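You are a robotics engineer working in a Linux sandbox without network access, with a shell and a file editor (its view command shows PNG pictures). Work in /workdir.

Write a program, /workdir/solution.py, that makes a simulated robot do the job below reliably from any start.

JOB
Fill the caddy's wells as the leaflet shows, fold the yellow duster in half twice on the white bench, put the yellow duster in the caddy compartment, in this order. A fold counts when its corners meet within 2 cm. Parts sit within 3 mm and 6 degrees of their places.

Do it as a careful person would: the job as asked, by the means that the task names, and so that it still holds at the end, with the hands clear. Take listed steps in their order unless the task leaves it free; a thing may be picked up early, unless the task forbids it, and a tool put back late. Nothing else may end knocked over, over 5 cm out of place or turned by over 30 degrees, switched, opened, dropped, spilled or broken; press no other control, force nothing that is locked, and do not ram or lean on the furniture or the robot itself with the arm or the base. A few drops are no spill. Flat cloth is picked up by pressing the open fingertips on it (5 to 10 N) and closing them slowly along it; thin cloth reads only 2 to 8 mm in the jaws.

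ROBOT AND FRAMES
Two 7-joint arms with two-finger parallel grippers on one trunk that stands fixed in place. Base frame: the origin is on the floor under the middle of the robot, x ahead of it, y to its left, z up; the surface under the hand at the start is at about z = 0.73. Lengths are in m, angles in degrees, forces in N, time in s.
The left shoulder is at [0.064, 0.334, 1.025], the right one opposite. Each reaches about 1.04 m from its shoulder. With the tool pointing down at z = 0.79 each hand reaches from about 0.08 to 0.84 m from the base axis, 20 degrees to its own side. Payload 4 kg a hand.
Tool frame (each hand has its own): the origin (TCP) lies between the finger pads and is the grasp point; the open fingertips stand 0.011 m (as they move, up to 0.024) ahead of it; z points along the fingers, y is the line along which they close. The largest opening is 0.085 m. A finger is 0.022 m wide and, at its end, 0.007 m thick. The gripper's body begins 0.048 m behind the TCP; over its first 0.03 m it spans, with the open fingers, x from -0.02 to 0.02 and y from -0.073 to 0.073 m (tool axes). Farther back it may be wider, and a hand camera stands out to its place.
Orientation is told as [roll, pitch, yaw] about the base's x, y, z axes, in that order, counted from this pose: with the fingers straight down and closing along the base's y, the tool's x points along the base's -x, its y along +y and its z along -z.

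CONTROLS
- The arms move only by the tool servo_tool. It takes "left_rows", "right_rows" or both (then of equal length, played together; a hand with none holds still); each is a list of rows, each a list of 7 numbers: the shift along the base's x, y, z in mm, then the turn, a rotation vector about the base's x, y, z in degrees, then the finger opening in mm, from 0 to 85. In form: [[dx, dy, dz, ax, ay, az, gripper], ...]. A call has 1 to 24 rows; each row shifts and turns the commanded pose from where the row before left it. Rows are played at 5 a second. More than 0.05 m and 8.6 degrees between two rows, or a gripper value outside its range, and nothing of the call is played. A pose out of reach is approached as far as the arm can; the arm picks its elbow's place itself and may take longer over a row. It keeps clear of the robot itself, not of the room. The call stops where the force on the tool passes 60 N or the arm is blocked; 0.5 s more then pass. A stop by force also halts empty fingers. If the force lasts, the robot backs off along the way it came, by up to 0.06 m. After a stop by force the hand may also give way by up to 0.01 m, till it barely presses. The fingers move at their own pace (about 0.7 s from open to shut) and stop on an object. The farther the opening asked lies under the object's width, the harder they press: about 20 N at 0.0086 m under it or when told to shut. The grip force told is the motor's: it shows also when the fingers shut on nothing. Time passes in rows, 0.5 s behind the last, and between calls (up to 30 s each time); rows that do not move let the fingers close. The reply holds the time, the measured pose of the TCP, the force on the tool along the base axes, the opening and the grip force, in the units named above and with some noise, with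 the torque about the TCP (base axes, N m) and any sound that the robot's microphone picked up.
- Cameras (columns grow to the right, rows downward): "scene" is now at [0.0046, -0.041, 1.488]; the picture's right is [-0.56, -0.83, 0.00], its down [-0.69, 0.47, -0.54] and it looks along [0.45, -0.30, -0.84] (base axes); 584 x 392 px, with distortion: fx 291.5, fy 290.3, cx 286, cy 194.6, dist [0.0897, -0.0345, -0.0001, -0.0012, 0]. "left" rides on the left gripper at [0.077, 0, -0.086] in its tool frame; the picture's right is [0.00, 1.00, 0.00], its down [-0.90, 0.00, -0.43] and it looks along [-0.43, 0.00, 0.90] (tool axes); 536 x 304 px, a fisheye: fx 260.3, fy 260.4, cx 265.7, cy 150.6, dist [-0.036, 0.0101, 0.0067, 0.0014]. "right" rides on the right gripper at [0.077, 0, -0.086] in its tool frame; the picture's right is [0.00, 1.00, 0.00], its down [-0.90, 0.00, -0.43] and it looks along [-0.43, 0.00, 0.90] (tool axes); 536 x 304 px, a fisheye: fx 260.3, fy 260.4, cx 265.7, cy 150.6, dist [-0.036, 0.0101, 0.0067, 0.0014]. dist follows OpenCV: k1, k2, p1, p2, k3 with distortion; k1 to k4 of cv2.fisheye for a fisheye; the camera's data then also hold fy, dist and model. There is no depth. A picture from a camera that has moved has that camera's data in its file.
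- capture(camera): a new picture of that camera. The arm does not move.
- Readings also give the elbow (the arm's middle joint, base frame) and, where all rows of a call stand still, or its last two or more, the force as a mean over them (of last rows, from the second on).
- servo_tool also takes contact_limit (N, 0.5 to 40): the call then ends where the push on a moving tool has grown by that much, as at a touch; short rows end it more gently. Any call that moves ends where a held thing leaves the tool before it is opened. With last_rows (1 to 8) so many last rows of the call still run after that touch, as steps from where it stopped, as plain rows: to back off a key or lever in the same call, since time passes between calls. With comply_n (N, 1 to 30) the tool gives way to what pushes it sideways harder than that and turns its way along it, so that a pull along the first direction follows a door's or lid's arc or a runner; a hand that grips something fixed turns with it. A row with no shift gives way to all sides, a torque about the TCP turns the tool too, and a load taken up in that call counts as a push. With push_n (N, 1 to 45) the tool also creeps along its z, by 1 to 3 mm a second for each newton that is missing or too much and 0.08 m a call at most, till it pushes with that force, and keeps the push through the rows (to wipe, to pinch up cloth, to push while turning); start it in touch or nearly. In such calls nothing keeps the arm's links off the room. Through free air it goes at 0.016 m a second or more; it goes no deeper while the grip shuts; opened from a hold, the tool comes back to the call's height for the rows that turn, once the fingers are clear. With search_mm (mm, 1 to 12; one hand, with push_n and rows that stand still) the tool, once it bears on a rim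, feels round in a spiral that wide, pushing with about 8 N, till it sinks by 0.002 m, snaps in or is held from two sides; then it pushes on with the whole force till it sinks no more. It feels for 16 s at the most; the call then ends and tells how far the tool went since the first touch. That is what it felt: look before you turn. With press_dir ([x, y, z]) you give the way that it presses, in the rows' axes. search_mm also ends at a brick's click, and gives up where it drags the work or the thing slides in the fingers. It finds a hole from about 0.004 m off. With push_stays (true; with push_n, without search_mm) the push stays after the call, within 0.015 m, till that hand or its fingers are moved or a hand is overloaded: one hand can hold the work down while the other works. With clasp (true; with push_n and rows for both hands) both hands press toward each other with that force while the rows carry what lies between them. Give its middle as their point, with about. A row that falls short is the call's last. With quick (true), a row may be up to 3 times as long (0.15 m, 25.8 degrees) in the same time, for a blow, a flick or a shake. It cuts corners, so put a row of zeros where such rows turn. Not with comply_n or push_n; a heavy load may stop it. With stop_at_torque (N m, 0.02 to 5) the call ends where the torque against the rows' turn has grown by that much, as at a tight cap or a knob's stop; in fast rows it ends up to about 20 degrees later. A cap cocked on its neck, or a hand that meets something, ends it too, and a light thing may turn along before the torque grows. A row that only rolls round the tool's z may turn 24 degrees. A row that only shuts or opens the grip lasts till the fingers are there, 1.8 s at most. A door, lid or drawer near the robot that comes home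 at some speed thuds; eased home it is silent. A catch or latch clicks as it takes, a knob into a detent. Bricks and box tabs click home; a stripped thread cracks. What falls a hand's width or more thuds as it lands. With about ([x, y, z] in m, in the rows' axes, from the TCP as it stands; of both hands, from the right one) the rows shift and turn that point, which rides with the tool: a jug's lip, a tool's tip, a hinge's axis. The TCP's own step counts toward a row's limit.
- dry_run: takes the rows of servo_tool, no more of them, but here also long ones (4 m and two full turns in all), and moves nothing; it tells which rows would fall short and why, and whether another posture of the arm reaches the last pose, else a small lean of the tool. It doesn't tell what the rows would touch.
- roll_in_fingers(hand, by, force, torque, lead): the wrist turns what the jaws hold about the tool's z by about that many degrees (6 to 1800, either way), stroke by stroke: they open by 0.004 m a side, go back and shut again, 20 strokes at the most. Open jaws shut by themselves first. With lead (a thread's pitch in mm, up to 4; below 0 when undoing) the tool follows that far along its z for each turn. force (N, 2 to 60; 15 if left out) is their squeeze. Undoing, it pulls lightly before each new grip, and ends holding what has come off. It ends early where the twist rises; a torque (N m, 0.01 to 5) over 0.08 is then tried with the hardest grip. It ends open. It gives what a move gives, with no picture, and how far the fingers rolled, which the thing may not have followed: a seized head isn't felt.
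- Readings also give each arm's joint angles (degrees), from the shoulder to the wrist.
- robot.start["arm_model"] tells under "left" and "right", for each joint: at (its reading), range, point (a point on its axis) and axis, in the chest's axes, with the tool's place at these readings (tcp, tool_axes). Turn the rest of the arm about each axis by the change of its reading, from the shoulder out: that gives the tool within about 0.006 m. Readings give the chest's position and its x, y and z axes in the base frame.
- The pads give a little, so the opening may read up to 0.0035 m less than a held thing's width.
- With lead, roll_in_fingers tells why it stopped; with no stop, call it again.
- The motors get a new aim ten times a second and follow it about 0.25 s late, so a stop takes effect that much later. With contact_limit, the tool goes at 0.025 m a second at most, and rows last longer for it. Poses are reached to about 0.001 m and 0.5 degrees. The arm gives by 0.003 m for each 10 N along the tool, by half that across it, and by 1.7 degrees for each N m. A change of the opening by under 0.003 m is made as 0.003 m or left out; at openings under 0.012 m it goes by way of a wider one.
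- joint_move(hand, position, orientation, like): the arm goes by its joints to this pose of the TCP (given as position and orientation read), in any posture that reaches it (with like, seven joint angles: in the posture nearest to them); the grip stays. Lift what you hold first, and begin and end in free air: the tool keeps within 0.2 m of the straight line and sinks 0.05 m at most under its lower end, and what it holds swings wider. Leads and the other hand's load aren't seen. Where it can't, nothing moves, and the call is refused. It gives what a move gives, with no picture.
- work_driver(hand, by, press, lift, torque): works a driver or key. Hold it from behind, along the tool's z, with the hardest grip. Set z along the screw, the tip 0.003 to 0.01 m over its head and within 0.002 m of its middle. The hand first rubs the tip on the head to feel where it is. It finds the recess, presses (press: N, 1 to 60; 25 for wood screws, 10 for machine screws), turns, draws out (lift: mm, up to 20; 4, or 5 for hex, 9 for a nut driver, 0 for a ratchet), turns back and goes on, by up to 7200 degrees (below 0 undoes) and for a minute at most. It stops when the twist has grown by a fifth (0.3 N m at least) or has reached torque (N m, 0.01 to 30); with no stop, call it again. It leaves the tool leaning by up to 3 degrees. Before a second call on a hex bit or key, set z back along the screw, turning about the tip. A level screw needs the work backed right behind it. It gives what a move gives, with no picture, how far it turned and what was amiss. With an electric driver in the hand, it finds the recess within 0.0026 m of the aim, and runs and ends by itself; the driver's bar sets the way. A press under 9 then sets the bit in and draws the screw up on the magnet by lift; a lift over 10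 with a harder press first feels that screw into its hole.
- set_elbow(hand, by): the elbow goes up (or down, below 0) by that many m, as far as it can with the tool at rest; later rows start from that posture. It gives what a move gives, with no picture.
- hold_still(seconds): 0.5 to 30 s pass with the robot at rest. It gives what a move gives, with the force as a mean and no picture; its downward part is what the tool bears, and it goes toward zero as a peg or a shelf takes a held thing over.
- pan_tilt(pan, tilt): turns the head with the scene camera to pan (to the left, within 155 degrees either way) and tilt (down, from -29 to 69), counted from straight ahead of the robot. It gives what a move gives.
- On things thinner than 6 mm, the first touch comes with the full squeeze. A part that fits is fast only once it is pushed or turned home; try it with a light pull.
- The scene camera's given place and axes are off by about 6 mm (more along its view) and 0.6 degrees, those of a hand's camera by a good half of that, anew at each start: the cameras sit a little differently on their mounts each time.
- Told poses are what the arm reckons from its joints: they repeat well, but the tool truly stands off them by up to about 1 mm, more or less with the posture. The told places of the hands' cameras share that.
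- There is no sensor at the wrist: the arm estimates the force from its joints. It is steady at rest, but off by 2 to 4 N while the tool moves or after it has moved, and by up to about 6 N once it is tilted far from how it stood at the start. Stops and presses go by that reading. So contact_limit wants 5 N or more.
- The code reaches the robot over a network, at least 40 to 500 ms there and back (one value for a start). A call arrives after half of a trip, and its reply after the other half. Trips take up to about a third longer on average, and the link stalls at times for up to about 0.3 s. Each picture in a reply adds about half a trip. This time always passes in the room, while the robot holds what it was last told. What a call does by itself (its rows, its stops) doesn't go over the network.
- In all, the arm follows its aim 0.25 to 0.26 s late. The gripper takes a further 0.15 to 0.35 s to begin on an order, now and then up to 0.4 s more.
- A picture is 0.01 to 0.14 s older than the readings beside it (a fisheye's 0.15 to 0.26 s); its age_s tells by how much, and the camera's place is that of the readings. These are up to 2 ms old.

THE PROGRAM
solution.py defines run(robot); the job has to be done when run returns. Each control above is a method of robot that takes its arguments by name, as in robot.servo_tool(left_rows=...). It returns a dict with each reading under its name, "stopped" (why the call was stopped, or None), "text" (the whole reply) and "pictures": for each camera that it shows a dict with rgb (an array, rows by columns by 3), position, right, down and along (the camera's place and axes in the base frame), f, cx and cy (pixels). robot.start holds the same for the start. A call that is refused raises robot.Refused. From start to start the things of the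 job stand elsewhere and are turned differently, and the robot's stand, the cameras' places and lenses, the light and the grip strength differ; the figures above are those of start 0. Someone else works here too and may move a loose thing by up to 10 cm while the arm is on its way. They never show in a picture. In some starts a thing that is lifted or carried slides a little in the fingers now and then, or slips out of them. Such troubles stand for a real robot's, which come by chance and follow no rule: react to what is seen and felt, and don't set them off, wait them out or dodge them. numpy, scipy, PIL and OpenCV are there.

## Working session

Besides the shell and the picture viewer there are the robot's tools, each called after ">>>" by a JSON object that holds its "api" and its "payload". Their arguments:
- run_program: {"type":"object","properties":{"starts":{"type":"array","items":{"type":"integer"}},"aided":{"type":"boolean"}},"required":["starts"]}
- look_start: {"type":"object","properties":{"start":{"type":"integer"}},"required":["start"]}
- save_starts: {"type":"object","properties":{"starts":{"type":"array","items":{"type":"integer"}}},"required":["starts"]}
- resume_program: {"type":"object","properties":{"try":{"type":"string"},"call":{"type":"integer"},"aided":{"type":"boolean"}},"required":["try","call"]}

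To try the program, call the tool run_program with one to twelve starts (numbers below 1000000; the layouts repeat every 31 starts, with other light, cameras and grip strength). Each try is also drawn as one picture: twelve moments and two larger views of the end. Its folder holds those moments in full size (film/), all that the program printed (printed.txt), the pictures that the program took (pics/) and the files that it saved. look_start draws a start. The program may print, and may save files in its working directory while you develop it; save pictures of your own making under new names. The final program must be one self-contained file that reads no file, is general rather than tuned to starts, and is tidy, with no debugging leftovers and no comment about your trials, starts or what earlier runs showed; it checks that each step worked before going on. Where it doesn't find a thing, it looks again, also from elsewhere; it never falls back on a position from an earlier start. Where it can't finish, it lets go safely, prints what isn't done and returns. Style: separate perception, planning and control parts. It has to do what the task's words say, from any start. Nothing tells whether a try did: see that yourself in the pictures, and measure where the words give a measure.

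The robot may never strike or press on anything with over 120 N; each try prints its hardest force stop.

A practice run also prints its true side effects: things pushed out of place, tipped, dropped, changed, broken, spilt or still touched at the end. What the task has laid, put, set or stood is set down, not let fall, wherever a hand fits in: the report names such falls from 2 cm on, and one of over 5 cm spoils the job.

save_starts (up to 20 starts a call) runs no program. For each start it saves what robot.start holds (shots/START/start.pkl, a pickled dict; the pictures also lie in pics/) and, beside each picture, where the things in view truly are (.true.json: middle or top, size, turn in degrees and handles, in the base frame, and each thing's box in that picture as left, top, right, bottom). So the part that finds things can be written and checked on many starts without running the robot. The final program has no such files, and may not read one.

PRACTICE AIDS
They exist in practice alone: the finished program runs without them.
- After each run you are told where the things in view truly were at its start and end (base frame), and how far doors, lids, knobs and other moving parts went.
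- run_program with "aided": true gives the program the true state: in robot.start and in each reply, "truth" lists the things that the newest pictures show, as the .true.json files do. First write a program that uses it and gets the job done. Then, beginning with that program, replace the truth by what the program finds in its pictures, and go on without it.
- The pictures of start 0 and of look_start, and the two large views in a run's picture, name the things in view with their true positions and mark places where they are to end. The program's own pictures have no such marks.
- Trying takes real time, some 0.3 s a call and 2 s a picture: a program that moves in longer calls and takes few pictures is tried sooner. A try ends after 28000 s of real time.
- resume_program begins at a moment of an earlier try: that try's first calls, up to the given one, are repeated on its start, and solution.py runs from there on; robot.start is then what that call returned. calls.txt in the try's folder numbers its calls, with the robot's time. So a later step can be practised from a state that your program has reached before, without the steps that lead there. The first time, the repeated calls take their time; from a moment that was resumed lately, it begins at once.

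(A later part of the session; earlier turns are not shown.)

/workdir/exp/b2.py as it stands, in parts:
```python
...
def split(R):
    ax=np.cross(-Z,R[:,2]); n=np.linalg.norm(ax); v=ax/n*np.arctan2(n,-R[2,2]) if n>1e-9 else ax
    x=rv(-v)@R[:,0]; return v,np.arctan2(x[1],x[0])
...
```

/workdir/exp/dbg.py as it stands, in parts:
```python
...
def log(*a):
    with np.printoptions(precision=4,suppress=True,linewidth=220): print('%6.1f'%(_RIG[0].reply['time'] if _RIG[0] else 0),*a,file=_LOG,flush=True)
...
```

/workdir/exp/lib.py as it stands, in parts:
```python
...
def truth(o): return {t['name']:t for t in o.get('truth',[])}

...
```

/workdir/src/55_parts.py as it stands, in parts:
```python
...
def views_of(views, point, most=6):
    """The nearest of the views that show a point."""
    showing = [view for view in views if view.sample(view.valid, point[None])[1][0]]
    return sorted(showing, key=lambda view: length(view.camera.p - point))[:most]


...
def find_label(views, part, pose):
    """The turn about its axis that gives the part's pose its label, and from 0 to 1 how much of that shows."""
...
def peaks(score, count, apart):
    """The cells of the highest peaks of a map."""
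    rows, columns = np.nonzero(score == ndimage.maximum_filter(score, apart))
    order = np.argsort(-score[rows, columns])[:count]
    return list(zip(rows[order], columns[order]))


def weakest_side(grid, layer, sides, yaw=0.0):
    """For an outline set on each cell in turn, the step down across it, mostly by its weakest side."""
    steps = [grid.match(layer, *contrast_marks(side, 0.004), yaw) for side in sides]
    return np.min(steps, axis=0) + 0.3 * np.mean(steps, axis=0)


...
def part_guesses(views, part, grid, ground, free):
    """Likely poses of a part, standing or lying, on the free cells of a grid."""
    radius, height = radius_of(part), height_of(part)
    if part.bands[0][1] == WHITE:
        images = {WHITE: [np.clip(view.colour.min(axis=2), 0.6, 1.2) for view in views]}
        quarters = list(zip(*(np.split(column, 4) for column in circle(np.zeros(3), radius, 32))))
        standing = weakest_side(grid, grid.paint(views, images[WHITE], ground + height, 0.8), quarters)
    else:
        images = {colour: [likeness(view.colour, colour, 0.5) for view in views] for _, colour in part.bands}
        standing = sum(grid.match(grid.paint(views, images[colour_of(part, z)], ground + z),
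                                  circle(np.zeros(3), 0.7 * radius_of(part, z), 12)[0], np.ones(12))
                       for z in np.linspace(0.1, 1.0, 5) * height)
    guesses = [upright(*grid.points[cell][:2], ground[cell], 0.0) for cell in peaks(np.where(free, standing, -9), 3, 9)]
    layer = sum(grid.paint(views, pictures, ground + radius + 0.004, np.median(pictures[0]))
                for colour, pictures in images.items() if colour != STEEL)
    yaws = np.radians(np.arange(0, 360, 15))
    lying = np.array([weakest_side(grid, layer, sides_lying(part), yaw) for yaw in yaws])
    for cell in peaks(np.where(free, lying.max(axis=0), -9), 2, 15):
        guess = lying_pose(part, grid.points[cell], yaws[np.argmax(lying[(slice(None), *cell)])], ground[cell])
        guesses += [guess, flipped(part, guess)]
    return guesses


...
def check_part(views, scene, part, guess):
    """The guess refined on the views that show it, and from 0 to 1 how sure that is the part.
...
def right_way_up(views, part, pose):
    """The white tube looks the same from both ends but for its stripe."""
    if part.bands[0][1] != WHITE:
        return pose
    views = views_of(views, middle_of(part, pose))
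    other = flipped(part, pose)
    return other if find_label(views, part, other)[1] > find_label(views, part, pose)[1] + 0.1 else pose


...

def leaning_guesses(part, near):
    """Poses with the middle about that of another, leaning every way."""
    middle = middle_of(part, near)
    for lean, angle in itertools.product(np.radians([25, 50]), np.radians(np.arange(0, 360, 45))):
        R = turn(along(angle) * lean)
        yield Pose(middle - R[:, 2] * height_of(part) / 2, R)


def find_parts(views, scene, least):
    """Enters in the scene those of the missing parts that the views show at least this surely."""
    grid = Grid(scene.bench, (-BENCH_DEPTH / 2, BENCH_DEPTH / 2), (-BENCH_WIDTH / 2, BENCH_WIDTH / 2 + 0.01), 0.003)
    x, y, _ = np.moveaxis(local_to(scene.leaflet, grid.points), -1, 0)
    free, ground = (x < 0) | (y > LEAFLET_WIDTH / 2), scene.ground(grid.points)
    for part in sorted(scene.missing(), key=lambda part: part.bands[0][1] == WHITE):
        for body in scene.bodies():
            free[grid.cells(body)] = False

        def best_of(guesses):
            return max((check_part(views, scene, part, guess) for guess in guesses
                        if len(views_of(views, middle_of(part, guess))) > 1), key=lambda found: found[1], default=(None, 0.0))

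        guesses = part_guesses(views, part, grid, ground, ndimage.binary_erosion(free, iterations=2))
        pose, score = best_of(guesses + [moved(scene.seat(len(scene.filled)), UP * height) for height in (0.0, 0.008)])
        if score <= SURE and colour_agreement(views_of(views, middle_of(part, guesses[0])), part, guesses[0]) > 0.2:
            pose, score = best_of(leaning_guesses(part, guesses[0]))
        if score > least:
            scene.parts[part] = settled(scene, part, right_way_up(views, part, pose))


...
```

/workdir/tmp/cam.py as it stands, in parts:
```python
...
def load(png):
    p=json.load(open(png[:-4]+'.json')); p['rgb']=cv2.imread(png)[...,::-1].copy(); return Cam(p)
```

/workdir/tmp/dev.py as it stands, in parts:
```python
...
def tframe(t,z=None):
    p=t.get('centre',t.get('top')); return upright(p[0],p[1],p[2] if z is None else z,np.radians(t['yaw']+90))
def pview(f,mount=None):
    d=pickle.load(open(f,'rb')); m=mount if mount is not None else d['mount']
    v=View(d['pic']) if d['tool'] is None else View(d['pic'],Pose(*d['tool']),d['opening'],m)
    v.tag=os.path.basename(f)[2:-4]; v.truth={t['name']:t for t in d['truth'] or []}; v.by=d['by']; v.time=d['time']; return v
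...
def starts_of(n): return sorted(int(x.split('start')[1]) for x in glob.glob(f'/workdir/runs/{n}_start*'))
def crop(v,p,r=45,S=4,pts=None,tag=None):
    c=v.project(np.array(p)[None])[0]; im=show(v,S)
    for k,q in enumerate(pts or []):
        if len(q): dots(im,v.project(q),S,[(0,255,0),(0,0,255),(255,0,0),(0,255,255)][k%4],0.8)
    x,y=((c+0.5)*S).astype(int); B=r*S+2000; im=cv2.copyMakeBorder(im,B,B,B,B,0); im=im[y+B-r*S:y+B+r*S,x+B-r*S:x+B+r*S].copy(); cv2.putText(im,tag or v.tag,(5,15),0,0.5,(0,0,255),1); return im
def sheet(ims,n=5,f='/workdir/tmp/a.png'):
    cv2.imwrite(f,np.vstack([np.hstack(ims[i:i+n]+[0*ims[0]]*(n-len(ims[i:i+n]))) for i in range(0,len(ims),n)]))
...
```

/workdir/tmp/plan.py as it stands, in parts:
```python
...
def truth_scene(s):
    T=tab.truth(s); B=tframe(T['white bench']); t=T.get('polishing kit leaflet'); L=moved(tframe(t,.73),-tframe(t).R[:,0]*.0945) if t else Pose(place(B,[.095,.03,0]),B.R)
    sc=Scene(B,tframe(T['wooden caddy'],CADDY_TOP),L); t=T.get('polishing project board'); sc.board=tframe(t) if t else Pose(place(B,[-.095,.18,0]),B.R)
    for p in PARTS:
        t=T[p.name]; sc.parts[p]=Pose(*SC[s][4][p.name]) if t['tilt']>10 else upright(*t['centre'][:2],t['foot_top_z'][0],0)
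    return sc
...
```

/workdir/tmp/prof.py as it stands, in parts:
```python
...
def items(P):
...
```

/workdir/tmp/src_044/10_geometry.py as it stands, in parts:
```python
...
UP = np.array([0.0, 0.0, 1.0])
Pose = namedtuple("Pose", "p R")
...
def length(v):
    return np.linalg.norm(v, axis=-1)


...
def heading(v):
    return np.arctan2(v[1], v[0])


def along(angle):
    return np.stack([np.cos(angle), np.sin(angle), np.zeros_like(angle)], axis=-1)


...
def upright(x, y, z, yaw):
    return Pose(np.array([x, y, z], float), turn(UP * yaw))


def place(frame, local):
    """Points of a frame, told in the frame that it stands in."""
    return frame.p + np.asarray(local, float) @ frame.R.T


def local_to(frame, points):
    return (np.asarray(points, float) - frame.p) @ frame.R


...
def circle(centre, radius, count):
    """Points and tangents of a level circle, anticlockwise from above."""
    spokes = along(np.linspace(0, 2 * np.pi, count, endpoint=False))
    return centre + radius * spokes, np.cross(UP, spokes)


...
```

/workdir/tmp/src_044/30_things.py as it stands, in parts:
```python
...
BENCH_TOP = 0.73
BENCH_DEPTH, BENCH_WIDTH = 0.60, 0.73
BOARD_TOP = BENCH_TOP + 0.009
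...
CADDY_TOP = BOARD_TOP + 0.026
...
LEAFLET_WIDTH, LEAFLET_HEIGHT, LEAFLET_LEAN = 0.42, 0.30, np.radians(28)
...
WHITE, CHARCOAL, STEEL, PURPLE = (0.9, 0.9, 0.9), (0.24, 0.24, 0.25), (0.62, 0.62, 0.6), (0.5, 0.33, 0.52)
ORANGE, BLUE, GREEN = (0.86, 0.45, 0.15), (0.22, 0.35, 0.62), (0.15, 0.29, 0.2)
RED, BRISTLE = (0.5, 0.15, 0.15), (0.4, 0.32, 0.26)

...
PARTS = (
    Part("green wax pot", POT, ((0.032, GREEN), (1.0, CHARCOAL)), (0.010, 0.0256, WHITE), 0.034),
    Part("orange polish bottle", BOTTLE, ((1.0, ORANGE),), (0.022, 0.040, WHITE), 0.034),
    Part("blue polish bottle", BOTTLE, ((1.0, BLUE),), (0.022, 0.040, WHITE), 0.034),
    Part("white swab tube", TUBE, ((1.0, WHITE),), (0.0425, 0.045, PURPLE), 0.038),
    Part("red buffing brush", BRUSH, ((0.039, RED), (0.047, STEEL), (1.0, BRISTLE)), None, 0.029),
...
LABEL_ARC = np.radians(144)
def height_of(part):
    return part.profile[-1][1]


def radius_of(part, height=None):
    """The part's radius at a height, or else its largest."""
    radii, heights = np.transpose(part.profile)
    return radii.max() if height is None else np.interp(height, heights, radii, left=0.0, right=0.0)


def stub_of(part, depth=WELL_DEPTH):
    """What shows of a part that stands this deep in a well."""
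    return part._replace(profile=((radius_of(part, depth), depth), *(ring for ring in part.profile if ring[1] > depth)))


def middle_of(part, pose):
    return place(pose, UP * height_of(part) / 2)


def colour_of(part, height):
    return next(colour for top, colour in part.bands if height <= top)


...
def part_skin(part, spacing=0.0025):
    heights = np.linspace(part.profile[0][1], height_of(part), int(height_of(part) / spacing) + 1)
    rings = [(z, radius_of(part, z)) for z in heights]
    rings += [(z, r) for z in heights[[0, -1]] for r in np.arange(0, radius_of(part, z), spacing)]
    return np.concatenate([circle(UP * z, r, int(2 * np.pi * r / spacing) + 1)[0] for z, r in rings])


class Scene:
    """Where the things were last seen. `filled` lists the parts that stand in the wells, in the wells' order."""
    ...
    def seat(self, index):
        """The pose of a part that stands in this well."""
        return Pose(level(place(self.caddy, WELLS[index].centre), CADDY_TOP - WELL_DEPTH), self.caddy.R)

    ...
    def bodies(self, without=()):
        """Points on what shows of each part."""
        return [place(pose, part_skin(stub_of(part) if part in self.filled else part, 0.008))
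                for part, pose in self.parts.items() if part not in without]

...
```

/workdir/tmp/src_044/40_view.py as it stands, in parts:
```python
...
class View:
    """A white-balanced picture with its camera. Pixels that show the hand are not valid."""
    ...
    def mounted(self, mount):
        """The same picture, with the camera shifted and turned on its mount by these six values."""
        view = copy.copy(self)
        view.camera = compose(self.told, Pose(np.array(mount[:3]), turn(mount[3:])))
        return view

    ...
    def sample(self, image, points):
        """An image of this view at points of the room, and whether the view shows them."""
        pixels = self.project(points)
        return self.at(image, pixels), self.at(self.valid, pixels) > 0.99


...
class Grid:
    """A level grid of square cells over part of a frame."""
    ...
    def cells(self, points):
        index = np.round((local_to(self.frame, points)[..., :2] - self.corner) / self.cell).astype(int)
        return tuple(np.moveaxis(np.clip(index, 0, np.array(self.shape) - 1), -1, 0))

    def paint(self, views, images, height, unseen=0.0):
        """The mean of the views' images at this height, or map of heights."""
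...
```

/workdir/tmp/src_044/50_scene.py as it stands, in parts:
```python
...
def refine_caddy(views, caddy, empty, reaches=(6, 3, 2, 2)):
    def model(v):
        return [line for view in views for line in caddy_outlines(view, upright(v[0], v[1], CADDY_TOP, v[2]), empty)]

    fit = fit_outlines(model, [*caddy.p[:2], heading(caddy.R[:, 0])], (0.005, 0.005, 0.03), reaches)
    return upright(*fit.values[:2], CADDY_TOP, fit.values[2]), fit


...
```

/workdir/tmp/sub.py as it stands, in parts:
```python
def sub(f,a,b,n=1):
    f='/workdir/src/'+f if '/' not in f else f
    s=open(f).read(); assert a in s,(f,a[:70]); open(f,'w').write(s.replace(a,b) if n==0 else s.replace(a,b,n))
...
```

```bash
cd /workdir && cat tmp/u6.py tmp/u6s.py tmp/u3.py tmp/dev.py tmp/sub.py; cat exp/dbg.py exp/cl.py exp/f1.py exp/r1.py
```

```text
from u3 import *
import dev
runs=[f'{r}_start{s}' for r in sys.argv[1:] for s in starts_of(r)]
for d in runs:
    F=sorted(glob.glob(f'runs/{d}/v_*.pkl'))[:22]; V=[pview(f) for f in F]; T={}
    for v in V[::-1]: T.update(v.truth)
    sv=[v for v in V if 'survey' in v.by[1:3] and v.by[1]=='look_over']; mount=pickle.load(open(f'runs/{d}/v_{sv[0].tag}.pkl','rb'))['mount']
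    W=[v.mounted(mount) for v in V if v.by[1]=='calibrate'][:4]+sv
    s=int(d.split('start')[1])%31; sc=truth_scene(s); sc.parts={}; R={}; _cp=check_part
    def cp(views,scene,part,guess):
        r=_cp(views,scene,part,guess); ok=length(middle_of(part,r[0])-T[part.name]['centre'])<0.008
        if ok or not ('overlaps' in vars(dev) and dev.overlaps(scene,part,r[0])): R[part.name[0],ok]=max(R.get((part.name[0],ok),0),r[1])
        return r
    dev.check_part=cp; find_parts(W,sc,SURE); dev.check_part=_cp
    print(d,' '.join('%s %.2f/%.2f'%(c,R.get((c,True),0),R.get((c,False),0)) for c in 'gobwr'),flush=True)
import sys,re,numpy as np
L=open(sys.argv[1]).read().strip().split('\n'); A=np.array([[float(x) for x in re.findall(r'\d\.\d\d',l)] for l in L])
for k,c in enumerate('gobwr'): print(c,'true lowest',np.sort(A[:,2*k])[:7],'false highest',np.sort(A[:,2*k+1])[::-1][:7])
for l,a in zip(L,A):
    if (a[::2]-a[1::2]).min()<0.15: print(l)
from plan import *
def replay(d):
    V=run_views(d); start=[v for v in V if v.tag.startswith('000')]; bench=find_bench(start); sc=Scene(bench,find_caddy(start,bench),find_leaflet(start,bench))
    cal=[v for v in V if v.by[1]=='calibrate'][:4]; sv=[v for v in V if 'survey' in v.by[1:4] and v.by[1]=='look_over']
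    m=sv[0].camera; mount=pickle.load(open(f'runs/{d}/v_{sv[0].tag}.pkl','rb'))['mount']
    cal=[v.mounted(mount) for v in cal]; sc.move_caddy(refine_caddy(cal,sc.caddy,range(5))[0]); W=cal+sv
    sc.leaflet=find_leaflet(W,sc.bench) or sc.leaflet; sc.bench=refine_bench(W,sc.bench); sc.board=find_board(W,sc.bench,sc.caddy); find_parts(W,sc,SURE)
    return sc,{v.tag[:3]:v for v in V}
if __name__=='__main__':
    sc,V=replay('045_start460'); p=PARTS[2]; print(sc.board.p,np.degrees(heading(sc.board.R[:,0])),sc.parts[p].p,sc.ground(sc.parts[p].p),local_to(sc.board,sc.parts[p].p))
    sc.filled=list(PARTS[:2]); sc.move_caddy(sc.caddy)
    for k in('248','262'):
        for z in(.73,.739): print(k,z,check_part([V[k]],sc,p,upright(.369,.172,z,0))[1])
    del sc.parts[p]; find_parts([V['253'],V['256']],sc,.3); print(sc.parts[p].p,sc.parts[p].R[:,2])
    sc,V=replay('045_start447'); p=PARTS[4]; sc.filled=list(PARTS[:4]); sc.move_caddy(upright(.458,-.043,CADDY_TOP,np.radians(53))); del sc.parts[p]
    find_parts([V[k] for k in('278','283','286')],sc,SURE); q=sc.parts[p]; print(middle_of(p,q),q.R[:,2],np.degrees(np.arccos(q.R[2,2])))
    pickle.dump((tuple(sc.bench),tuple(sc.caddy),tuple(sc.leaflet),tuple(sc.board),tuple(q)),open('tmp/s447.pkl','wb'))
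import sys,glob,json,pickle,os
sys.path.insert(0,'/workdir/tmp')
from mont import mont
import tab
for _f in sorted(glob.glob('/workdir/src/*.py')): exec(compile(open(_f).read(),_f,'exec'))
np.set_printoptions(precision=4,suppress=True,linewidth=200)
CAM_IN_TOOL=Pose(np.array([0.077,0,-0.086]),np.array([[0,1,0],[-0.9028,0,-0.43],[-0.43,0,0.9028]]).T)
def loadv(png,opening=0.085,mount=(0,)*6):
    p=json.load(open(png[:-4]+'.json')); p['rgb']=cv2.imread(png)[...,::-1].copy()
    v=View(p)
    if 'scene' in png: return v
    return View(p,compose(v.told,inverse(CAM_IN_TOOL)),opening,mount)
def show(v,S=2,mask=False):
    im=np.clip(v.colour[...,::-1]*220,0,255).astype(np.uint8)
    if mask: im[...,2]=np.where(v.valid>0,im[...,2],160)
    return cv2.resize(im,None,fx=S,fy=S,interpolation=cv2.INTER_CUBIC)
def dots(im,px,S=2,c=(0,255,0),r=1):
    for p in np.reshape(px,(-1,2)):
        if np.all(abs(p)<5000): cv2.circle(im,tuple(np.round(((p+0.5)*S-0.5)*16).astype(int)),int(r*16),c,-1,cv2.LINE_AA,4)
    return im
def start_views(s):
    d=pickle.load(open(f'/workdir/shots/{s}/start.pkl','rb')); V={'scene':View(d['pictures']['scene'])}
    for h in HANDS:
        V[h]=View(d['pictures'][h],Pose(np.array(d[h+'_position']),Rotation.from_euler('xyz',d[h+'_orientation'],degrees=True).as_matrix()@np.diag([-1.,1,-1])),0.085)
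    return V
def tframe(t,z=None):
    p=t.get('centre',t.get('top')); return upright(p[0],p[1],p[2] if z is None else z,np.radians(t['yaw']+90))
def pview(f,mount=None):
    d=pickle.load(open(f,'rb')); m=mount if mount is not None else d['mount']
    v=View(d['pic']) if d['tool'] is None else View(d['pic'],Pose(*d['tool']),d['opening'],m)
    v.tag=os.path.basename(f)[2:-4]; v.truth={t['name']:t for t in d['truth'] or []}; v.by=d['by']; v.time=d['time']; return v
def run_views(d,mount=None): return [pview(f,mount) for f in sorted(glob.glob(f'/workdir/runs/{d}/v_*.pkl'))]
def starts_of(n): return sorted(int(x.split('start')[1]) for x in glob.glob(f'/workdir/runs/{n}_start*'))
def crop(v,p,r=45,S=4,pts=None,tag=None):
    c=v.project(np.array(p)[None])[0]; im=show(v,S)
    for k,q in enumerate(pts or []):
        if len(q): dots(im,v.project(q),S,[(0,255,0),(0,0,255),(255,0,0),(0,255,255)][k%4],0.8)
    x,y=((c+0.5)*S).astype(int); B=r*S+2000; im=cv2.copyMakeBorder(im,B,B,B,B,0); im=im[y+B-r*S:y+B+r*S,x+B-r*S:x+B+r*S].copy(); cv2.putText(im,tag or v.tag,(5,15),0,0.5,(0,0,255),1); return im
def sheet(ims,n=5,f='/workdir/tmp/a.png'):
    cv2.imwrite(f,np.vstack([np.hstack(ims[i:i+n]+[0*ims[0]]*(n-len(ims[i:i+n]))) for i in range(0,len(ims),n)]))
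log=lambda *a:0
def sub(f,a,b,n=1):
    f='/workdir/src/'+f if '/' not in f else f
    s=open(f).read(); assert a in s,(f,a[:70]); open(f,'w').write(s.replace(a,b) if n==0 else s.replace(a,b,n))
def between(f,a,b,new):
    f='/workdir/src/'+f if '/' not in f else f
    s=open(f).read(); i=s.index(a); j=len(s) if b is None else s.index(b,i); open(f,'w').write(s[:i]+new+s[j:])
import os as _os, pickle as _pk, time as _time, traceback as _tb
START=int(_os.getcwd().split('start')[-1].split('_')[0]) if 'start' in _os.getcwd() else 0
_LOG=open('log.txt','w'); _RIG=[None]; TRUTH={}
def log(*a):
    with np.printoptions(precision=4,suppress=True,linewidth=220): print('%6.1f'%(_RIG[0].reply['time'] if _RIG[0] else 0),*a,file=_LOG,flush=True)
class _Spy:
    def __init__(s,r): s._r=r; s.n=0; s.last=r.start; s._t(r.start)
    def _t(s,o): TRUTH.update({t['name']:t for t in o.get('truth',[])})
    def __getattr__(s,k):
        f=getattr(s._r,k)
        if k in('start','Refused'): return f
        def call(**a):
            s.n+=1; o=f(**a); s.last=o; s._t(o)
            if o.get('stopped'): log('STOP',s.n,k,o['stopped'][:110])
            if k=='dry_run' and any('would fall short' in x for x in o): log('DRY',s.n,o['text'][:260].replace('\n',' '))
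            if 'sound' in o['text'].lower() or 'thud' in o['text'].lower(): log('SOUND',s.n,[l for l in o['text'].split('\n') if 'sound' in l.lower() or 'thud' in l.lower()])
            return o
        return call
_init=Rig.__init__
def _init2(s,r): _init(s,r); _RIG[0]=s
Rig.__init__=_init2
_view=Rig.view_of
def _view2(s,camera,picture):
    v=_view(s,camera,picture); v.tag='%03d_%s'%(s.robot.n,camera)
    import inspect
    _pk.dump(dict(pic={k:x for k,x in picture.items()},tool=None if v.tool is None else tuple(v.tool),opening=v.opening,mount=s.mount.get(camera),truth=s.robot.last.get('truth'),time=s.reply['time'],
                  by=[f.function for f in inspect.stack()[1:6]]),open('v_'+v.tag+'.pkl','wb'))
    return v
Rig.view_of=_view2
_play=Rig.play
def _play2(s,tracks,**o):
    r=_play(s,tracks,**o)
    if r and 'fell short' in r: log('SHORT',s.robot.n,[(h,s.pose[h].p,tracks[h][-1][0].p,np.round(s.reply[h+'_joint angles'])) for h in tracks],s.reply['text'][:200].replace('\n',' '))
    return r
Rig.play=_play2
_run=globals().get('run')
def run(robot):
    try: (globals().get('run2') or _run)(_Spy(robot))
    except Exception: log('EXC',_tb.format_exc()[-700:].replace('\n',' | '))
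    log('END cpu',round(_time.process_time()))
_sb=Setback.__init__
def _sb2(s,*a): _sb(s,*a); log('SETBACK',*a)
Setback.__init__=_sb2
_B=[None]
def MM(p):
    b=_B[0].scene.bench; return ' '.join('(%d %d)'%tuple(np.round(x[:2]*1000)) for x in local_to(b,np.reshape(p,(-1,3))))
def rel(tag,pinches=None):
    B=_B[0]; d={t['name']:t for t in B.rig.robot.last.get('truth',[])}.get('yellow duster') if 'pictures' in B.rig.robot.last and B.rig.robot.last['pictures'] else None
    if not d:
        o=B.rig.robot.capture(camera='right'); B.rig.view_of('right',o['pictures']['right']); d={t['name']:t for t in o.get('truth',[])}.get('yellow duster')
    if not d: log('REL',tag,'not seen'); return
    c0=np.array(d['own_corners']); c=local_to(B.scene.bench,c0)*1000; D=np.linalg.norm(c[:,None]-c[None],axis=2); x=''
    if pinches: x=[int(round(abs((c0[k]-pinches[h].anchor)@pinches[h].across)*1000)) for h in HANDS for k in sorted(sorted(range(4),key=lambda k:length(c0[k]-pinches[h].anchor))[:2],key=lambda k:-c[k,0])]
    if tag in('fold1','swung'): x='gap %d'%np.sort(D,axis=1)[:,1].max()
    log('REL',tag,' '.join('(%d %d %d)'%tuple(np.round(v)) for v in c),'max',round(D.max()),'top',round(d['top_z']*1000-730),x)
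def truth_bench(robot):
    B=Bench(robot); _B[0]=B; B.find_scene(); S=B.scene; T=TRUTH
    t=T['white bench']; S.bench=upright(*t['top'][:2],BENCH_TOP,np.radians(t['yaw']+90))
    t=T.get('polishing project board'); S.board=upright(*t['centre'][:2],BOARD_TOP,np.radians(t['yaw']+90)) if t else Pose(place(S.bench,[-.095,.18,0]),S.bench.R)
    for p in PARTS:
        t=T.get(p.name); S.parts[p]=upright(*t['centre'][:2],t['centre'][2]-height_of(p)/2,0) if t else upright(*place(S.bench,[0.1,0.33,0]),0)
    return B
# full job with logs; variants by start
_fs=Bench.survey
def _survey(B):
    _B[0]=B; order=_fs(B); S=B.scene
    def err(p): t=TRUTH.get(p.name); return t and float(round(length(middle_of(p,S.parts[p])-t['centre'])*1000,1))
    log('SURVEY',[p.name[0] for p in order],[err(p) for p in PARTS],B.rig.mount[B.hand]*1000); return order
Bench.survey=_survey
_co=Filler.carry_out
def _co2(F,t): log('MOVE',t.part.name,t.well,t.hand,round(t.cost,1),round(np.degrees(np.arcsin(t.pick.R[2,0]))),np.round(F.rig.reply[t.hand+'_joint angles'])); _co(F,t)
Filler.carry_out=_co2
def label_truth(part):
    T={t['name']:t for t in _B[0].rig.robot.last.get('truth',[])}; t,c=T.get(part.name),T.get('wooden caddy')
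    return t and c and (int((t['yaw']-c['yaw']+180)%360-180),t['tilt'],c['centre'][:2],c['yaw'])
def run2(robot):
    import json
    q=json.load(open('/workdir/tmp/queue.json')); v=q.pop(0); json.dump(q,open('/workdir/tmp/queue.json','w'))
    rig=Rig(robot); hand='right'; rig.opening[hand]=0.0
    R=rig.pose[hand].R; f=unit(level(np.cross(UP,R[:,0]))); f*=np.sign(f@[1,1,0]); ask=v.get('ask',22)
    f=unit(level(R[:,1])); f*=np.sign(f@[1,1,0])
    def cor():
        o=robot.capture(camera='right'); rig.view_of('right',o['pictures']['right']); d={t['name']:t for t in o['truth']}['yellow duster']
        return np.array(d['own_corners'])@np.column_stack([f,np.cross(UP,f),UP])*1000,d['top_z']*1000-730
    a,_=cor(); w=v['w']
    rise=max(lowest(rig.aim[hand],0.003)-lowest(rig.aim[hand],w),0.0)
    rig.play({hand:[(moved(rig.aim[hand],UP*rise),w)]*3})
    for dx,dz in v['way']: rig.shift([hand],f*dx+UP*dz,0.008)
    rig.move({hand: leaned_into_reach(hand, rig.aim[hand].p + UP * 0.08, rig.aim[hand].R)}, 0.02); rig.grip([hand],0.085); rig.rest()
    b,top=cor(); up=a[:,2]>740
    print(v,'shift',(b-a)[up,0].round(),'over',(b[up].mean(0)-b[~up].mean(0)).round(),'max',np.linalg.norm(b[:,None]-b[None],axis=2).max().round(),'top',round(top))
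```

```bash
cd /workdir && cat > tmp/e.py <<'E'
from sub import *
sub('30_things.py','RED, BRISTLE = (0.5, 0.15, 0.15), (0.4, 0.32, 0.26)','RED, BRISTLE, SHADED_WHITE = (0.5, 0.15, 0.15), (0.4, 0.32, 0.26), (0.7, 0.68, 0.65)')
sub('30_things.py','TUBE, ((1.0, WHITE),)','TUBE, ((0.067, SHADED_WHITE), (1.0, WHITE))')
sub('30_things.py','''def colour_of(part, height):''','''def is_white(part):
    return part.bands[-1][1] == WHITE


def colour_of(part, height):''')
sub('55_parts.py','if part.bands[0][1] == WHITE:','if is_white(part):')
sub('55_parts.py','if part.bands[0][1] != WHITE:','if not is_white(part):')
sub('55_parts.py','key=lambda part: part.bands[0][1] == WHITE)','key=is_white)')
sub('55_parts.py','''def leaning_guesses(''','''def overlaps(scene, part, pose):
    """Whether the part would reach well into another one."""
    points = place(pose, part_skin(part, 0.008))
    return any(np.any(length(inside[:, :2]) < radius_of(other, inside[:, 2]) - 0.005)
               for other, its_pose in scene.parts.items() if other is not part for inside in [local_to(its_pose, points)])


def leaning_guesses(''')
sub('55_parts.py','''            return max((check_part(views, scene, part, guess) for guess in guesses
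                        if len(views_of(views, middle_of(part, guess))) > 1), key=lambda found: found[1], default=(None, 0.0))
''','''            checked = [check_part(views, scene, part, guess) for guess in guesses if len(views_of(views, middle_of(part, guess))) > 1]
            return max((found for found in checked if not overlaps(scene, part, found[0])), key=lambda found: found[1], default=(None, 0.0))
''')
E
PYTHONPATH=tmp python3 tmp/e.py; cat tmp/u5.py; (python3 tmp/u6.py 044 034 > tmp/u6_a.txt &  python3 tmp/u6.py 045 037 > tmp/u6_b.txt; wait); cat tmp/u6_a.txt tmp/u6_b.txt > tmp/u6_1.txt; python3 tmp/u6s.py tmp/u6_1.txt
```

```text
from u3 import *
import dev
d=sys.argv[1]; sc,V=replay(d); T={}
for v in list(V.values())[::-1]: T.update(v.truth)
mount=pickle.load(open(f'runs/{d}/v_{[v for v in V.values() if v.by[1]=="look_over"][0].tag}.pkl','rb'))['mount']
W=[v.mounted(mount) for v in V.values() if v.by[1]=='calibrate'][:4]+[v for v in V.values() if 'survey' in v.by[1:4] and v.by[1]=='look_over']
p=PARTS[3]; del sc.parts[p]; t=T[p.name]; _cp=check_part
def cp(views,scene,part,guess):
    r=_cp(views,scene,part,guess); print('  ',np.round((middle_of(part,guess)-t['centre'])*1000),round(guess.R[2,2],2),'->',np.round((middle_of(part,r[0])-t['centre'])*1000),round(r[1],2)); return r
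dev.check_part=cp; find_parts(W,sc,SURE)
g=upright(*t['centre'][:2],t['foot_top_z'][0],0); sc.parts.pop(p,None); print('truth',_cp(W,sc,p,g)[1],len(W))
C=clear_views(W,place(g,UP*.05),sc.bodies()); ims=[]
for v in C:
    print(v.tag,refine_part([v],p,g,(0.001, 0.001, 0.001, 0.02, 0.02, 1e-4), (4, 3, 2))[1],colour_agreement([v],p,g))
    ims.append(crop(v,place(g,UP*.035),45,3,[place(g,c[0]) for c in part_edges(p,local_to(g,v.camera.p))]))
sheet(ims,6)
g true lowest [0.41 0.45 0.47 0.47 0.48 0.49 0.49] false highest [0.31 0.19 0.19 0.18 0.15 0.15 0.15]
o true lowest [0.44 0.44 0.51 0.53 0.53 0.57 0.6 ] false highest [0.33 0.32 0.27 0.23 0.22 0.21 0.21]
b true lowest [0.5  0.54 0.54 0.64 0.65 0.67 0.67] false highest [0.28 0.28 0.28 0.28 0.27 0.27 0.24]
w true lowest [0.   0.51 0.57 0.6  0.66 0.67 0.68] false highest [0.4  0.39 0.37 0.35 0.35 0.34 0.32]
r true lowest [0.63 0.64 0.65 0.68 0.68 0.69 0.69] false highest [0.32 0.22 0.21 0.21 0.2  0.2  0.2 ]
044_start396 g 0.61/0.18 o 0.73/0.12 b 0.76/0.12 w 0.00/0.17 r 0.74/0.14
037_start7 g 0.41/0.31 o 0.72/0.21 b 0.75/0.12 w 0.73/0.14 r 0.76/0.21
```

```bash
cd /workdir && sed -i 's/del sc.parts\[p\]; t=/sc.parts.pop(p,None); t=/' tmp/u5.py && python3 tmp/u5.py 044_start396
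```

```text
   [ 235. -178.   -9.] 1.0 -> [ 235. -177.  -10.] 0.05
   [162. -46.  -9.] 1.0 -> [162. -43. -10.] 0.27
   [ 225. -294.  -30.] 0.0 -> [ 225. -299.  -28.] 0.38
   [ 225. -294.  -30.] -0.0 -> [ 225. -299.  -27.] 0.39
   [-372.   33.  -30.] 0.0 -> [-375.   31.  -31.] 0.13
   [-372.   33.  -30.] -0.0 -> [-374.   31.  -31.] 0.13
   [-61.  27.   8.] 1.0 -> [-62.  27.   9.] 0.05
   [-61.  27.  16.] 1.0 -> [-62.  27.  14.] 0.06
truth 0.6543206021224716 10
009_left 0.9568345323741008 0.8878299979534632
023_left 0.6715328467153284 0.9324280551714207
015_left 0.6330935251798561 0.751548277378746
006_left 0.6618705035971223 0.7949582748821495
027_left 0.7482014388489209 0.7331347154957537
035_left 0.65 0.6320219353407355
```

View /workdir/tmp/a.png

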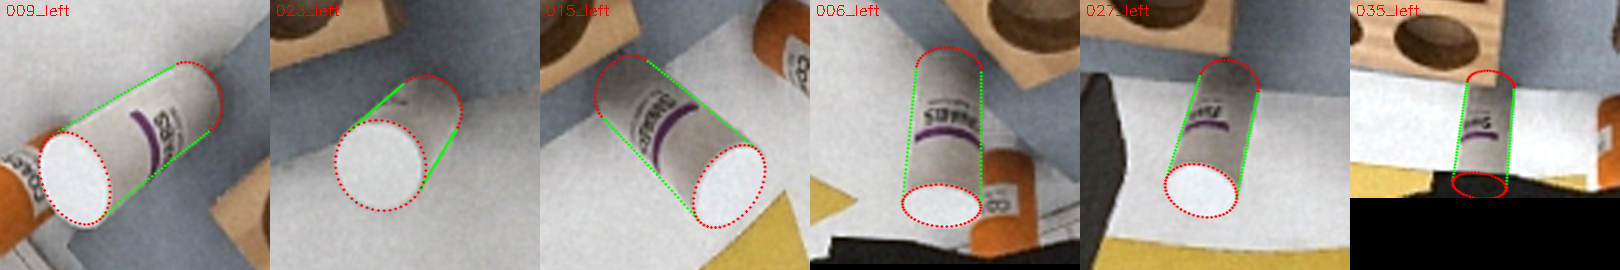

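```bash
cd /workdir && cat > tmp/v1.py <<'E'
from u3 import *
runs=[f'{r}_start{s}' for r in sys.argv[1:] for s in starts_of(r)]
p=PARTS[3]
for d in runs:
    F=sorted(glob.glob(f'runs/{d}/v_*.pkl'))[:22]; V=[pview(f) for f in F]; T={}
    for v in V[::-1]: T.update(v.truth)
    sv=[v for v in V if 'survey' in v.by[1:3] and v.by[1]=='look_over']; mount=pickle.load(open(f'runs/{d}/v_{sv[0].tag}.pkl','rb'))['mount']
    W=[v.mounted(mount) for v in V if v.by[1]=='calibrate'][:4]+sv
    s=int(d.split('start')[1])%31; scene=truth_scene(s); t=T[p.name]
    if t['tilt']>20: continue
    del scene.parts[p]
    grid = Grid(scene.bench, (-BENCH_DEPTH / 2, BENCH_DEPTH / 2), (-BENCH_WIDTH / 2, BENCH_WIDTH / 2 + 0.01), 0.003)
    x, y, _ = np.moveaxis(local_to(scene.leaflet, grid.points), -1, 0)
    free, ground = (x < 0) | (y > LEAFLET_WIDTH / 2), scene.ground(grid.points)
    for body in scene.bodies(): free[grid.cells(body)] = False
    free=ndimage.binary_erosion(free, iterations=2)
    radius,height=radius_of(p),height_of(p)
    im=[np.clip(view.colour.min(axis=2), 0.6, 1.2) for view in W]
    quarters = list(zip(*(np.split(column, 4) for column in circle(np.zeros(3), radius, 32))))
    def rank(m):
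        P=peaks(np.where(free,m,-9),30,9); r=[k for k,c in enumerate(P) if length(grid.points[c][:2]-t['centre'][:2])<0.006]
        return (r[0],round(float(m[P[r[0]]]),3),round(float(m[P[0 if r[0] else 1]]),3)) if r else None
    a=weakest_side(grid, grid.paint(W, im, ground + height, 0.8), quarters)
    b=np.max([weakest_side(grid, grid.paint(W, im, g + height, 0.8), quarters) for g in (BENCH_TOP,BOARD_TOP)],axis=0)
    # seen-count weighted
    cnt=sum(v.sample(v.valid,grid.points+UP*(BENCH_TOP+height))[1]*1.0 for v in W)
    free2=free; free=free&(cnt>1)
    print(d,rank(a),rank(b),'ground',round(float(scene.ground(np.array(t['centre'])))-t['foot_top_z'][0],3),flush=True)
E
(python3 tmp/v1.py 044 034 > tmp/u6_a.txt &  python3 tmp/v1.py 045 037 > tmp/u6_b.txt; wait); cat tmp/u6_a.txt tmp/u6_b.txt
```

```text
044_start372 (0, 0.402, 0.086) (0, 0.402, 0.088) ground 0.0
044_start375 (0, 0.291, 0.074) (0, 0.293, 0.109) ground 0.0
044_start376 (0, 0.219, 0.145) (0, 0.219, 0.145) ground 0.0
044_start380 (0, 0.305, 0.057) (0, 0.305, 0.085) ground 0.0
044_start382 (0, 0.369, 0.095) (0, 0.47, 0.115) ground 0.0
044_start384 (0, 0.444, 0.106) (0, 0.444, 0.128) ground 0.0
044_start386 (0, 0.387, 0.114) (0, 0.387, 0.114) ground 0.0
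044_start389 (0, 0.373, 0.089) (0, 0.373, 0.132) ground 0.0
044_start395 (0, 0.346, 0.114) (0, 0.346, 0.13) ground 0.0
044_start396 (3, 0.086, 0.127) (0, 0.209, 0.153) ground 0.0
044_start397 (0, 0.435, 0.097) (0, 0.435, 0.13) ground 0.0
044_start402 (0, 0.414, 0.125) (0, 0.467, 0.107) ground 0.0
034_start51 (0, 0.4, 0.085) (0, 0.4, 0.112) ground 0.0
034_start81 (0, 0.465, 0.115) (0, 0.465, 0.115) ground 0.0
034_start96 (0, 0.366, 0.105) (0, 0.367, 0.153) ground 0.0
034_start120 (0, 0.405, 0.093) (0, 0.405, 0.094) ground 0.0
034_start130 (0, 0.292, 0.106) (0, 0.292, 0.115) ground 0.0
034_start133 (0, 0.358, 0.09) (0, 0.358, 0.111) ground 0.0
034_start156 (0, 0.366, 0.102) (0, 0.366, 0.125) ground 0.0
034_start181 (0, 0.322, 0.083) (0, 0.322, 0.077) ground 0.0
034_start227 (0, 0.311, 0.106) (0, 0.425, 0.166) ground 0.0
034_start284 (0, 0.288, 0.127) (0, 0.288, 0.136) ground 0.0
034_start313 (0, 0.342, 0.114) (0, 0.347, 0.132) ground 0.0
045_start435 (0, 0.345, 0.097) (0, 0.346, 0.105) ground 0.0
045_start436 (0, 0.255, 0.098) (0, 0.255, 0.107) ground 0.0
045_start439 (0, 0.304, 0.086) (0, 0.304, 0.092) ground 0.0
045_start440 (0, 0.32, 0.099) (0, 0.32, 0.144) ground 0.0
045_start441 (0, 0.388, 0.116) (0, 0.388, 0.112) ground 0.0
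045_start447 (0, 0.287, 0.132) (0, 0.287, 0.132) ground 0.0
045_start453 (0, 0.458, 0.113) (0, 0.458, 0.113) ground 0.0
045_start454 (0, 0.431, 0.113) (0, 0.431, 0.108) ground 0.0
045_start460 (0, 0.346, 0.089) (0, 0.346, 0.109) ground 0.0
045_start461 (0, 0.409, 0.106) (0, 0.409, 0.102) ground 0.0
045_start462 (0, 0.321, 0.108) (0, 0.321, 0.112) ground 0.0
037_start7 (0, 0.408, 0.095) (0, 0.408, 0.096) ground 0.0
037_start11 (0, 0.441, 0.115) (0, 0.441, 0.116) ground -0.001
037_start15 (0, 0.481, 0.143) (0, 0.481, 0.133) ground 0.0
037_start18 (0, 0.322, 0.123) (0, 0.322, 0.123) ground 0.0
037_start21 (0, 0.508, 0.129) (0, 0.508, 0.129) ground -0.001
037_start22 (0, 0.322, 0.076) (0, 0.322, 0.085) ground 0.0
037_start28 (0, 0.355, 0.095) (0, 0.355, 0.141) ground 0.0
037_start51 (0, 0.396, 0.087) (0, 0.396, 0.116) ground 0.0
037_start81 (0, 0.452, 0.113) (0, 0.452, 0.113) ground 0.0
037_start120 (0, 0.4, 0.091) (0, 0.4, 0.097) ground 0.0
037_start130 (0, 0.294, 0.123) (0, 0.294, 0.15) ground 0.0
037_start156 (0, 0.362, 0.096) (0, 0.363, 0.118) ground 0.0
```

```bash
cd /workdir && cat > tmp/e.py <<'E'
from sub import *
sub('55_parts.py','''        standing = weakest_side(grid, grid.paint(views, images[WHITE], ground + height, 0.8), quarters)
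''','''        standing = np.max([weakest_side(grid, grid.paint(views, images[WHITE], floor + height, 0.8), quarters)
                           - (abs(ground - floor) > 0.01) for floor in np.unique(ground)], axis=0)
''')
E
PYTHONPATH=tmp python3 tmp/e.py; python3 tmp/u5.py 044_start396 | head -9;  python3 tmp/u5.py 045_start460 | head -9; grep -h LABEL runs/045*/log.txt | grep -v REL | awk '{print $3,$6,$7}' | tr -d '(,' | sort | tr '\n' ';'
```

```text
   [ 1. -0.  0.] 1.0 -> [0. 1. 0.] 0.65
   [ -51. -210.   -9.] 1.0 -> [ -53. -215.  -11.] 0.07
   [ 225. -294.  -30.] 0.0 -> [ 225. -299.  -28.] 0.38
   [ 225. -294.  -30.] -0.0 -> [ 225. -299.  -27.] 0.39
   [-372.   33.  -30.] 0.0 -> [-375.   31.  -31.] 0.13
   [-372.   33.  -30.] -0.0 -> [-374.   31.  -31.] 0.13
   [-61.  27.   8.] 1.0 -> [-62.  27.   9.] 0.05
   [-61.  27.  16.] 1.0 -> [-62.  27.  14.] 0.06
truth 0.6543206021224716 10
   [ 1. -2.  0.] 1.0 -> [ 1. -2. -1.] 0.51
   [  92. -231.    0.] 1.0 -> [  91. -232.   -8.] 0.03
   [-331.  148.    0.] 1.0 -> [-330.  145.   -0.] 0.19
   [-171.  174.   17.] 1.0 -> [-171.  175.   15.] 0.05
   [-171.  174.   25.] 1.0 -> [-170.  174.   23.] 0.05
truth 0.5098537675454031 10
013_left 0.697841726618705 0.6421192381446273
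022_left 0.43884892086330934 0.6069807532808688
016_left 0.7848101265822784 0.5126105648630138
blue -104 -74;blue -12 -10;blue -18 -19;blue -2 -2;blue -2 -3;blue -26 -26;blue -4 -7;blue -44 -46;blue -52 -62;blue -62 -64;blue 0 -1;blue 0 -3;blue 0 0;blue 0 0;blue 0 2;blue 176 175;blue 2 -1;blue 2 -1;blue 2 -2;blue 26 23;blue 26 26;blue 30 28;blue 66 59;blue 76 75;green -102 -95;green -106 -98;green -114 -135;green -124 -78;green -136 -155;green -2 -1;green -2 -1;green -2 0;green -2 1;green -20 -19;green -22 -20;green -4 -3;green 0 -1;green 0 0;green 0 0;green 0 0;green 0 1;green 0 1;green 138 137;green 150 150;green 162 162;green 2 -1;green 2 2;green 22 22;green 4 3;green 48 47;green 6 6;green 6 8;green 6 9;green 76 73;green 80 89;orange -100 -69;orange -104 -127;orange -106 -113;orange -106 -92;orange -106 -93;orange -14 -12;orange -166 -170;orange -174 -173;orange -2 -2;orange -20 -20;orange -4 -6;orange -4 -8;orange -56 -57;orange -8 -7;orange 0 -1;orange 0 -1;orange 0 -2;orange 0 -2;orange 0 -2;orange 0 -4;orange 0 1;orange 0 4;orange 124 123;orange 14 12;orange 156 154;orange 16 14;orange 164 163;orange 2 1;orange 2 3;orange 38 32;orange 60 53;orange 68 72;orange 72 74;orange 74 64;orange 76 83;orange 8 7;white -112 -51;white -14 -11;white -2 2;white -2 2;white -2 3;white -26 -20;white -28 -22;white -40 -32;white -98 -130;white 0 0;white 0 1;white 0 2;white 0 6;white 134 129;white 2 2;white 2 4;white 2 7;white 4 5;white 4 7;white 48 50;white 48 53;white 52 53;white 56 58;white 84 62;white 94 74;white 96 85;
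```

```bash
cd /workdir && cat > tmp/v2.py <<'E'
from u3 import *
rows=[];ims=[]
for d in sorted(glob.glob('runs/045_start*')):
    L=[l for l in open(d+'/log.txt') if ' LABEL ' in l]
    F=[f for f in sorted(glob.glob(d+'/v_*.pkl')) if 'label_error' in pickle.load(open(f,'rb'))['by'][1:3] and 'scene' not in f]
    for f,l in zip(F,L):
        v=pview(f); name=l.split()[2]; part=[p for p in PARTS if p.name.startswith(name)][0]
        t,c=v.truth.get(part.name),v.truth.get('wooden caddy')
        if not(t and c): continue
        sc=Scene(None,tframe(c,CADDY_TOP),None); well=int(np.argmin([length(sc.seat(k).p[:2]-t['centre'][:2]) for k in range(5)]))
        if length(sc.seat(well).p[:2]-t['centre'][:2])>0.004:
            for q in range(1,4):
                sc.caddy=upright(*sc.caddy.p,heading(sc.caddy.R[:,0])+np.pi/2); well=int(np.argmin([length(sc.seat(k).p[:2]-t['centre'][:2]) for k in range(5)]))
                if length(sc.seat(well).p[:2]-t['centre'][:2])<0.004: break
        sc.caddy=refine_caddy([v],sc.caddy,range(well+1,5))[0]
        rows.append((name,(t['yaw']-c['yaw']+180)%360-180,dict(vars(v)),tuple(sc.seat(well))))
for r in rows:
    for k in('told','tool','camera'): r[2][k]=tuple(r[2][k])
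pickle.dump(rows,open('tmp/labels.pkl','wb')); print(len(rows))
E
python3 tmp/v2.py; cat > tmp/v3.py <<'E'
from u3 import *
rows=pickle.load(open('tmp/labels.pkl','rb')); ims=[]
def mk(d):
    v=View.__new__(View); v.__dict__.update(d)
    for k in('told','tool','camera'): setattr(v,k,Pose(*d[k]))
    return v
R=[(n,t,mk(v),Pose(*s)) for n,t,v,s in rows]
if __name__=='__main__':
  for part in PARTS[:4]:
    E=[(t,np.degrees(find_label([v],stub_of(part),s)[0]),v,s) for n,t,v,s in R if part.name.startswith(n)]
    e=np.array([b-a for a,b,_,_ in E if abs(a)<15]); print(part.name,e.mean().round(1),e.std().round(1),[(round(a),round(b)) for a,b,_,_ in sorted(E,key=lambda e:e[0])] if is_white(part) else '')
    if is_white(part):
        for a,b,v,s in E:
            if abs(a)<15:
                ends=place(s,radius_of(part)*along(np.pi+np.radians(a)+np.array([-1,1])*LABEL_ARC/2)+UP*0.0435)
                ims.append(crop(v,place(s,UP*.04),42,4,[ends],'%.0f %.0f'%(a,b)))
  sheet(ims[:10],5)
E
python3 tmp/v3.py
```

```text
117
green wax pot -0.6 1.5 
orange polish bottle 0.6 1.8 
blue polish bottle 1.2 2.0 
white swab tube -3.2 1.8 [(-130, -98), (-51, -112), (-32, -40), (-22, -28), (-20, -26), (-11, -14), (0, -2), (1, 0), (2, 0), (2, 2), (2, -2), (2, -2), (3, -2), (4, 0), (5, 4), (6, 0), (7, 2), (7, 2), (50, 48), (53, 52), (53, 48), (58, 56), (62, 86), (74, 96), (85, 98), (129, 134)]
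```

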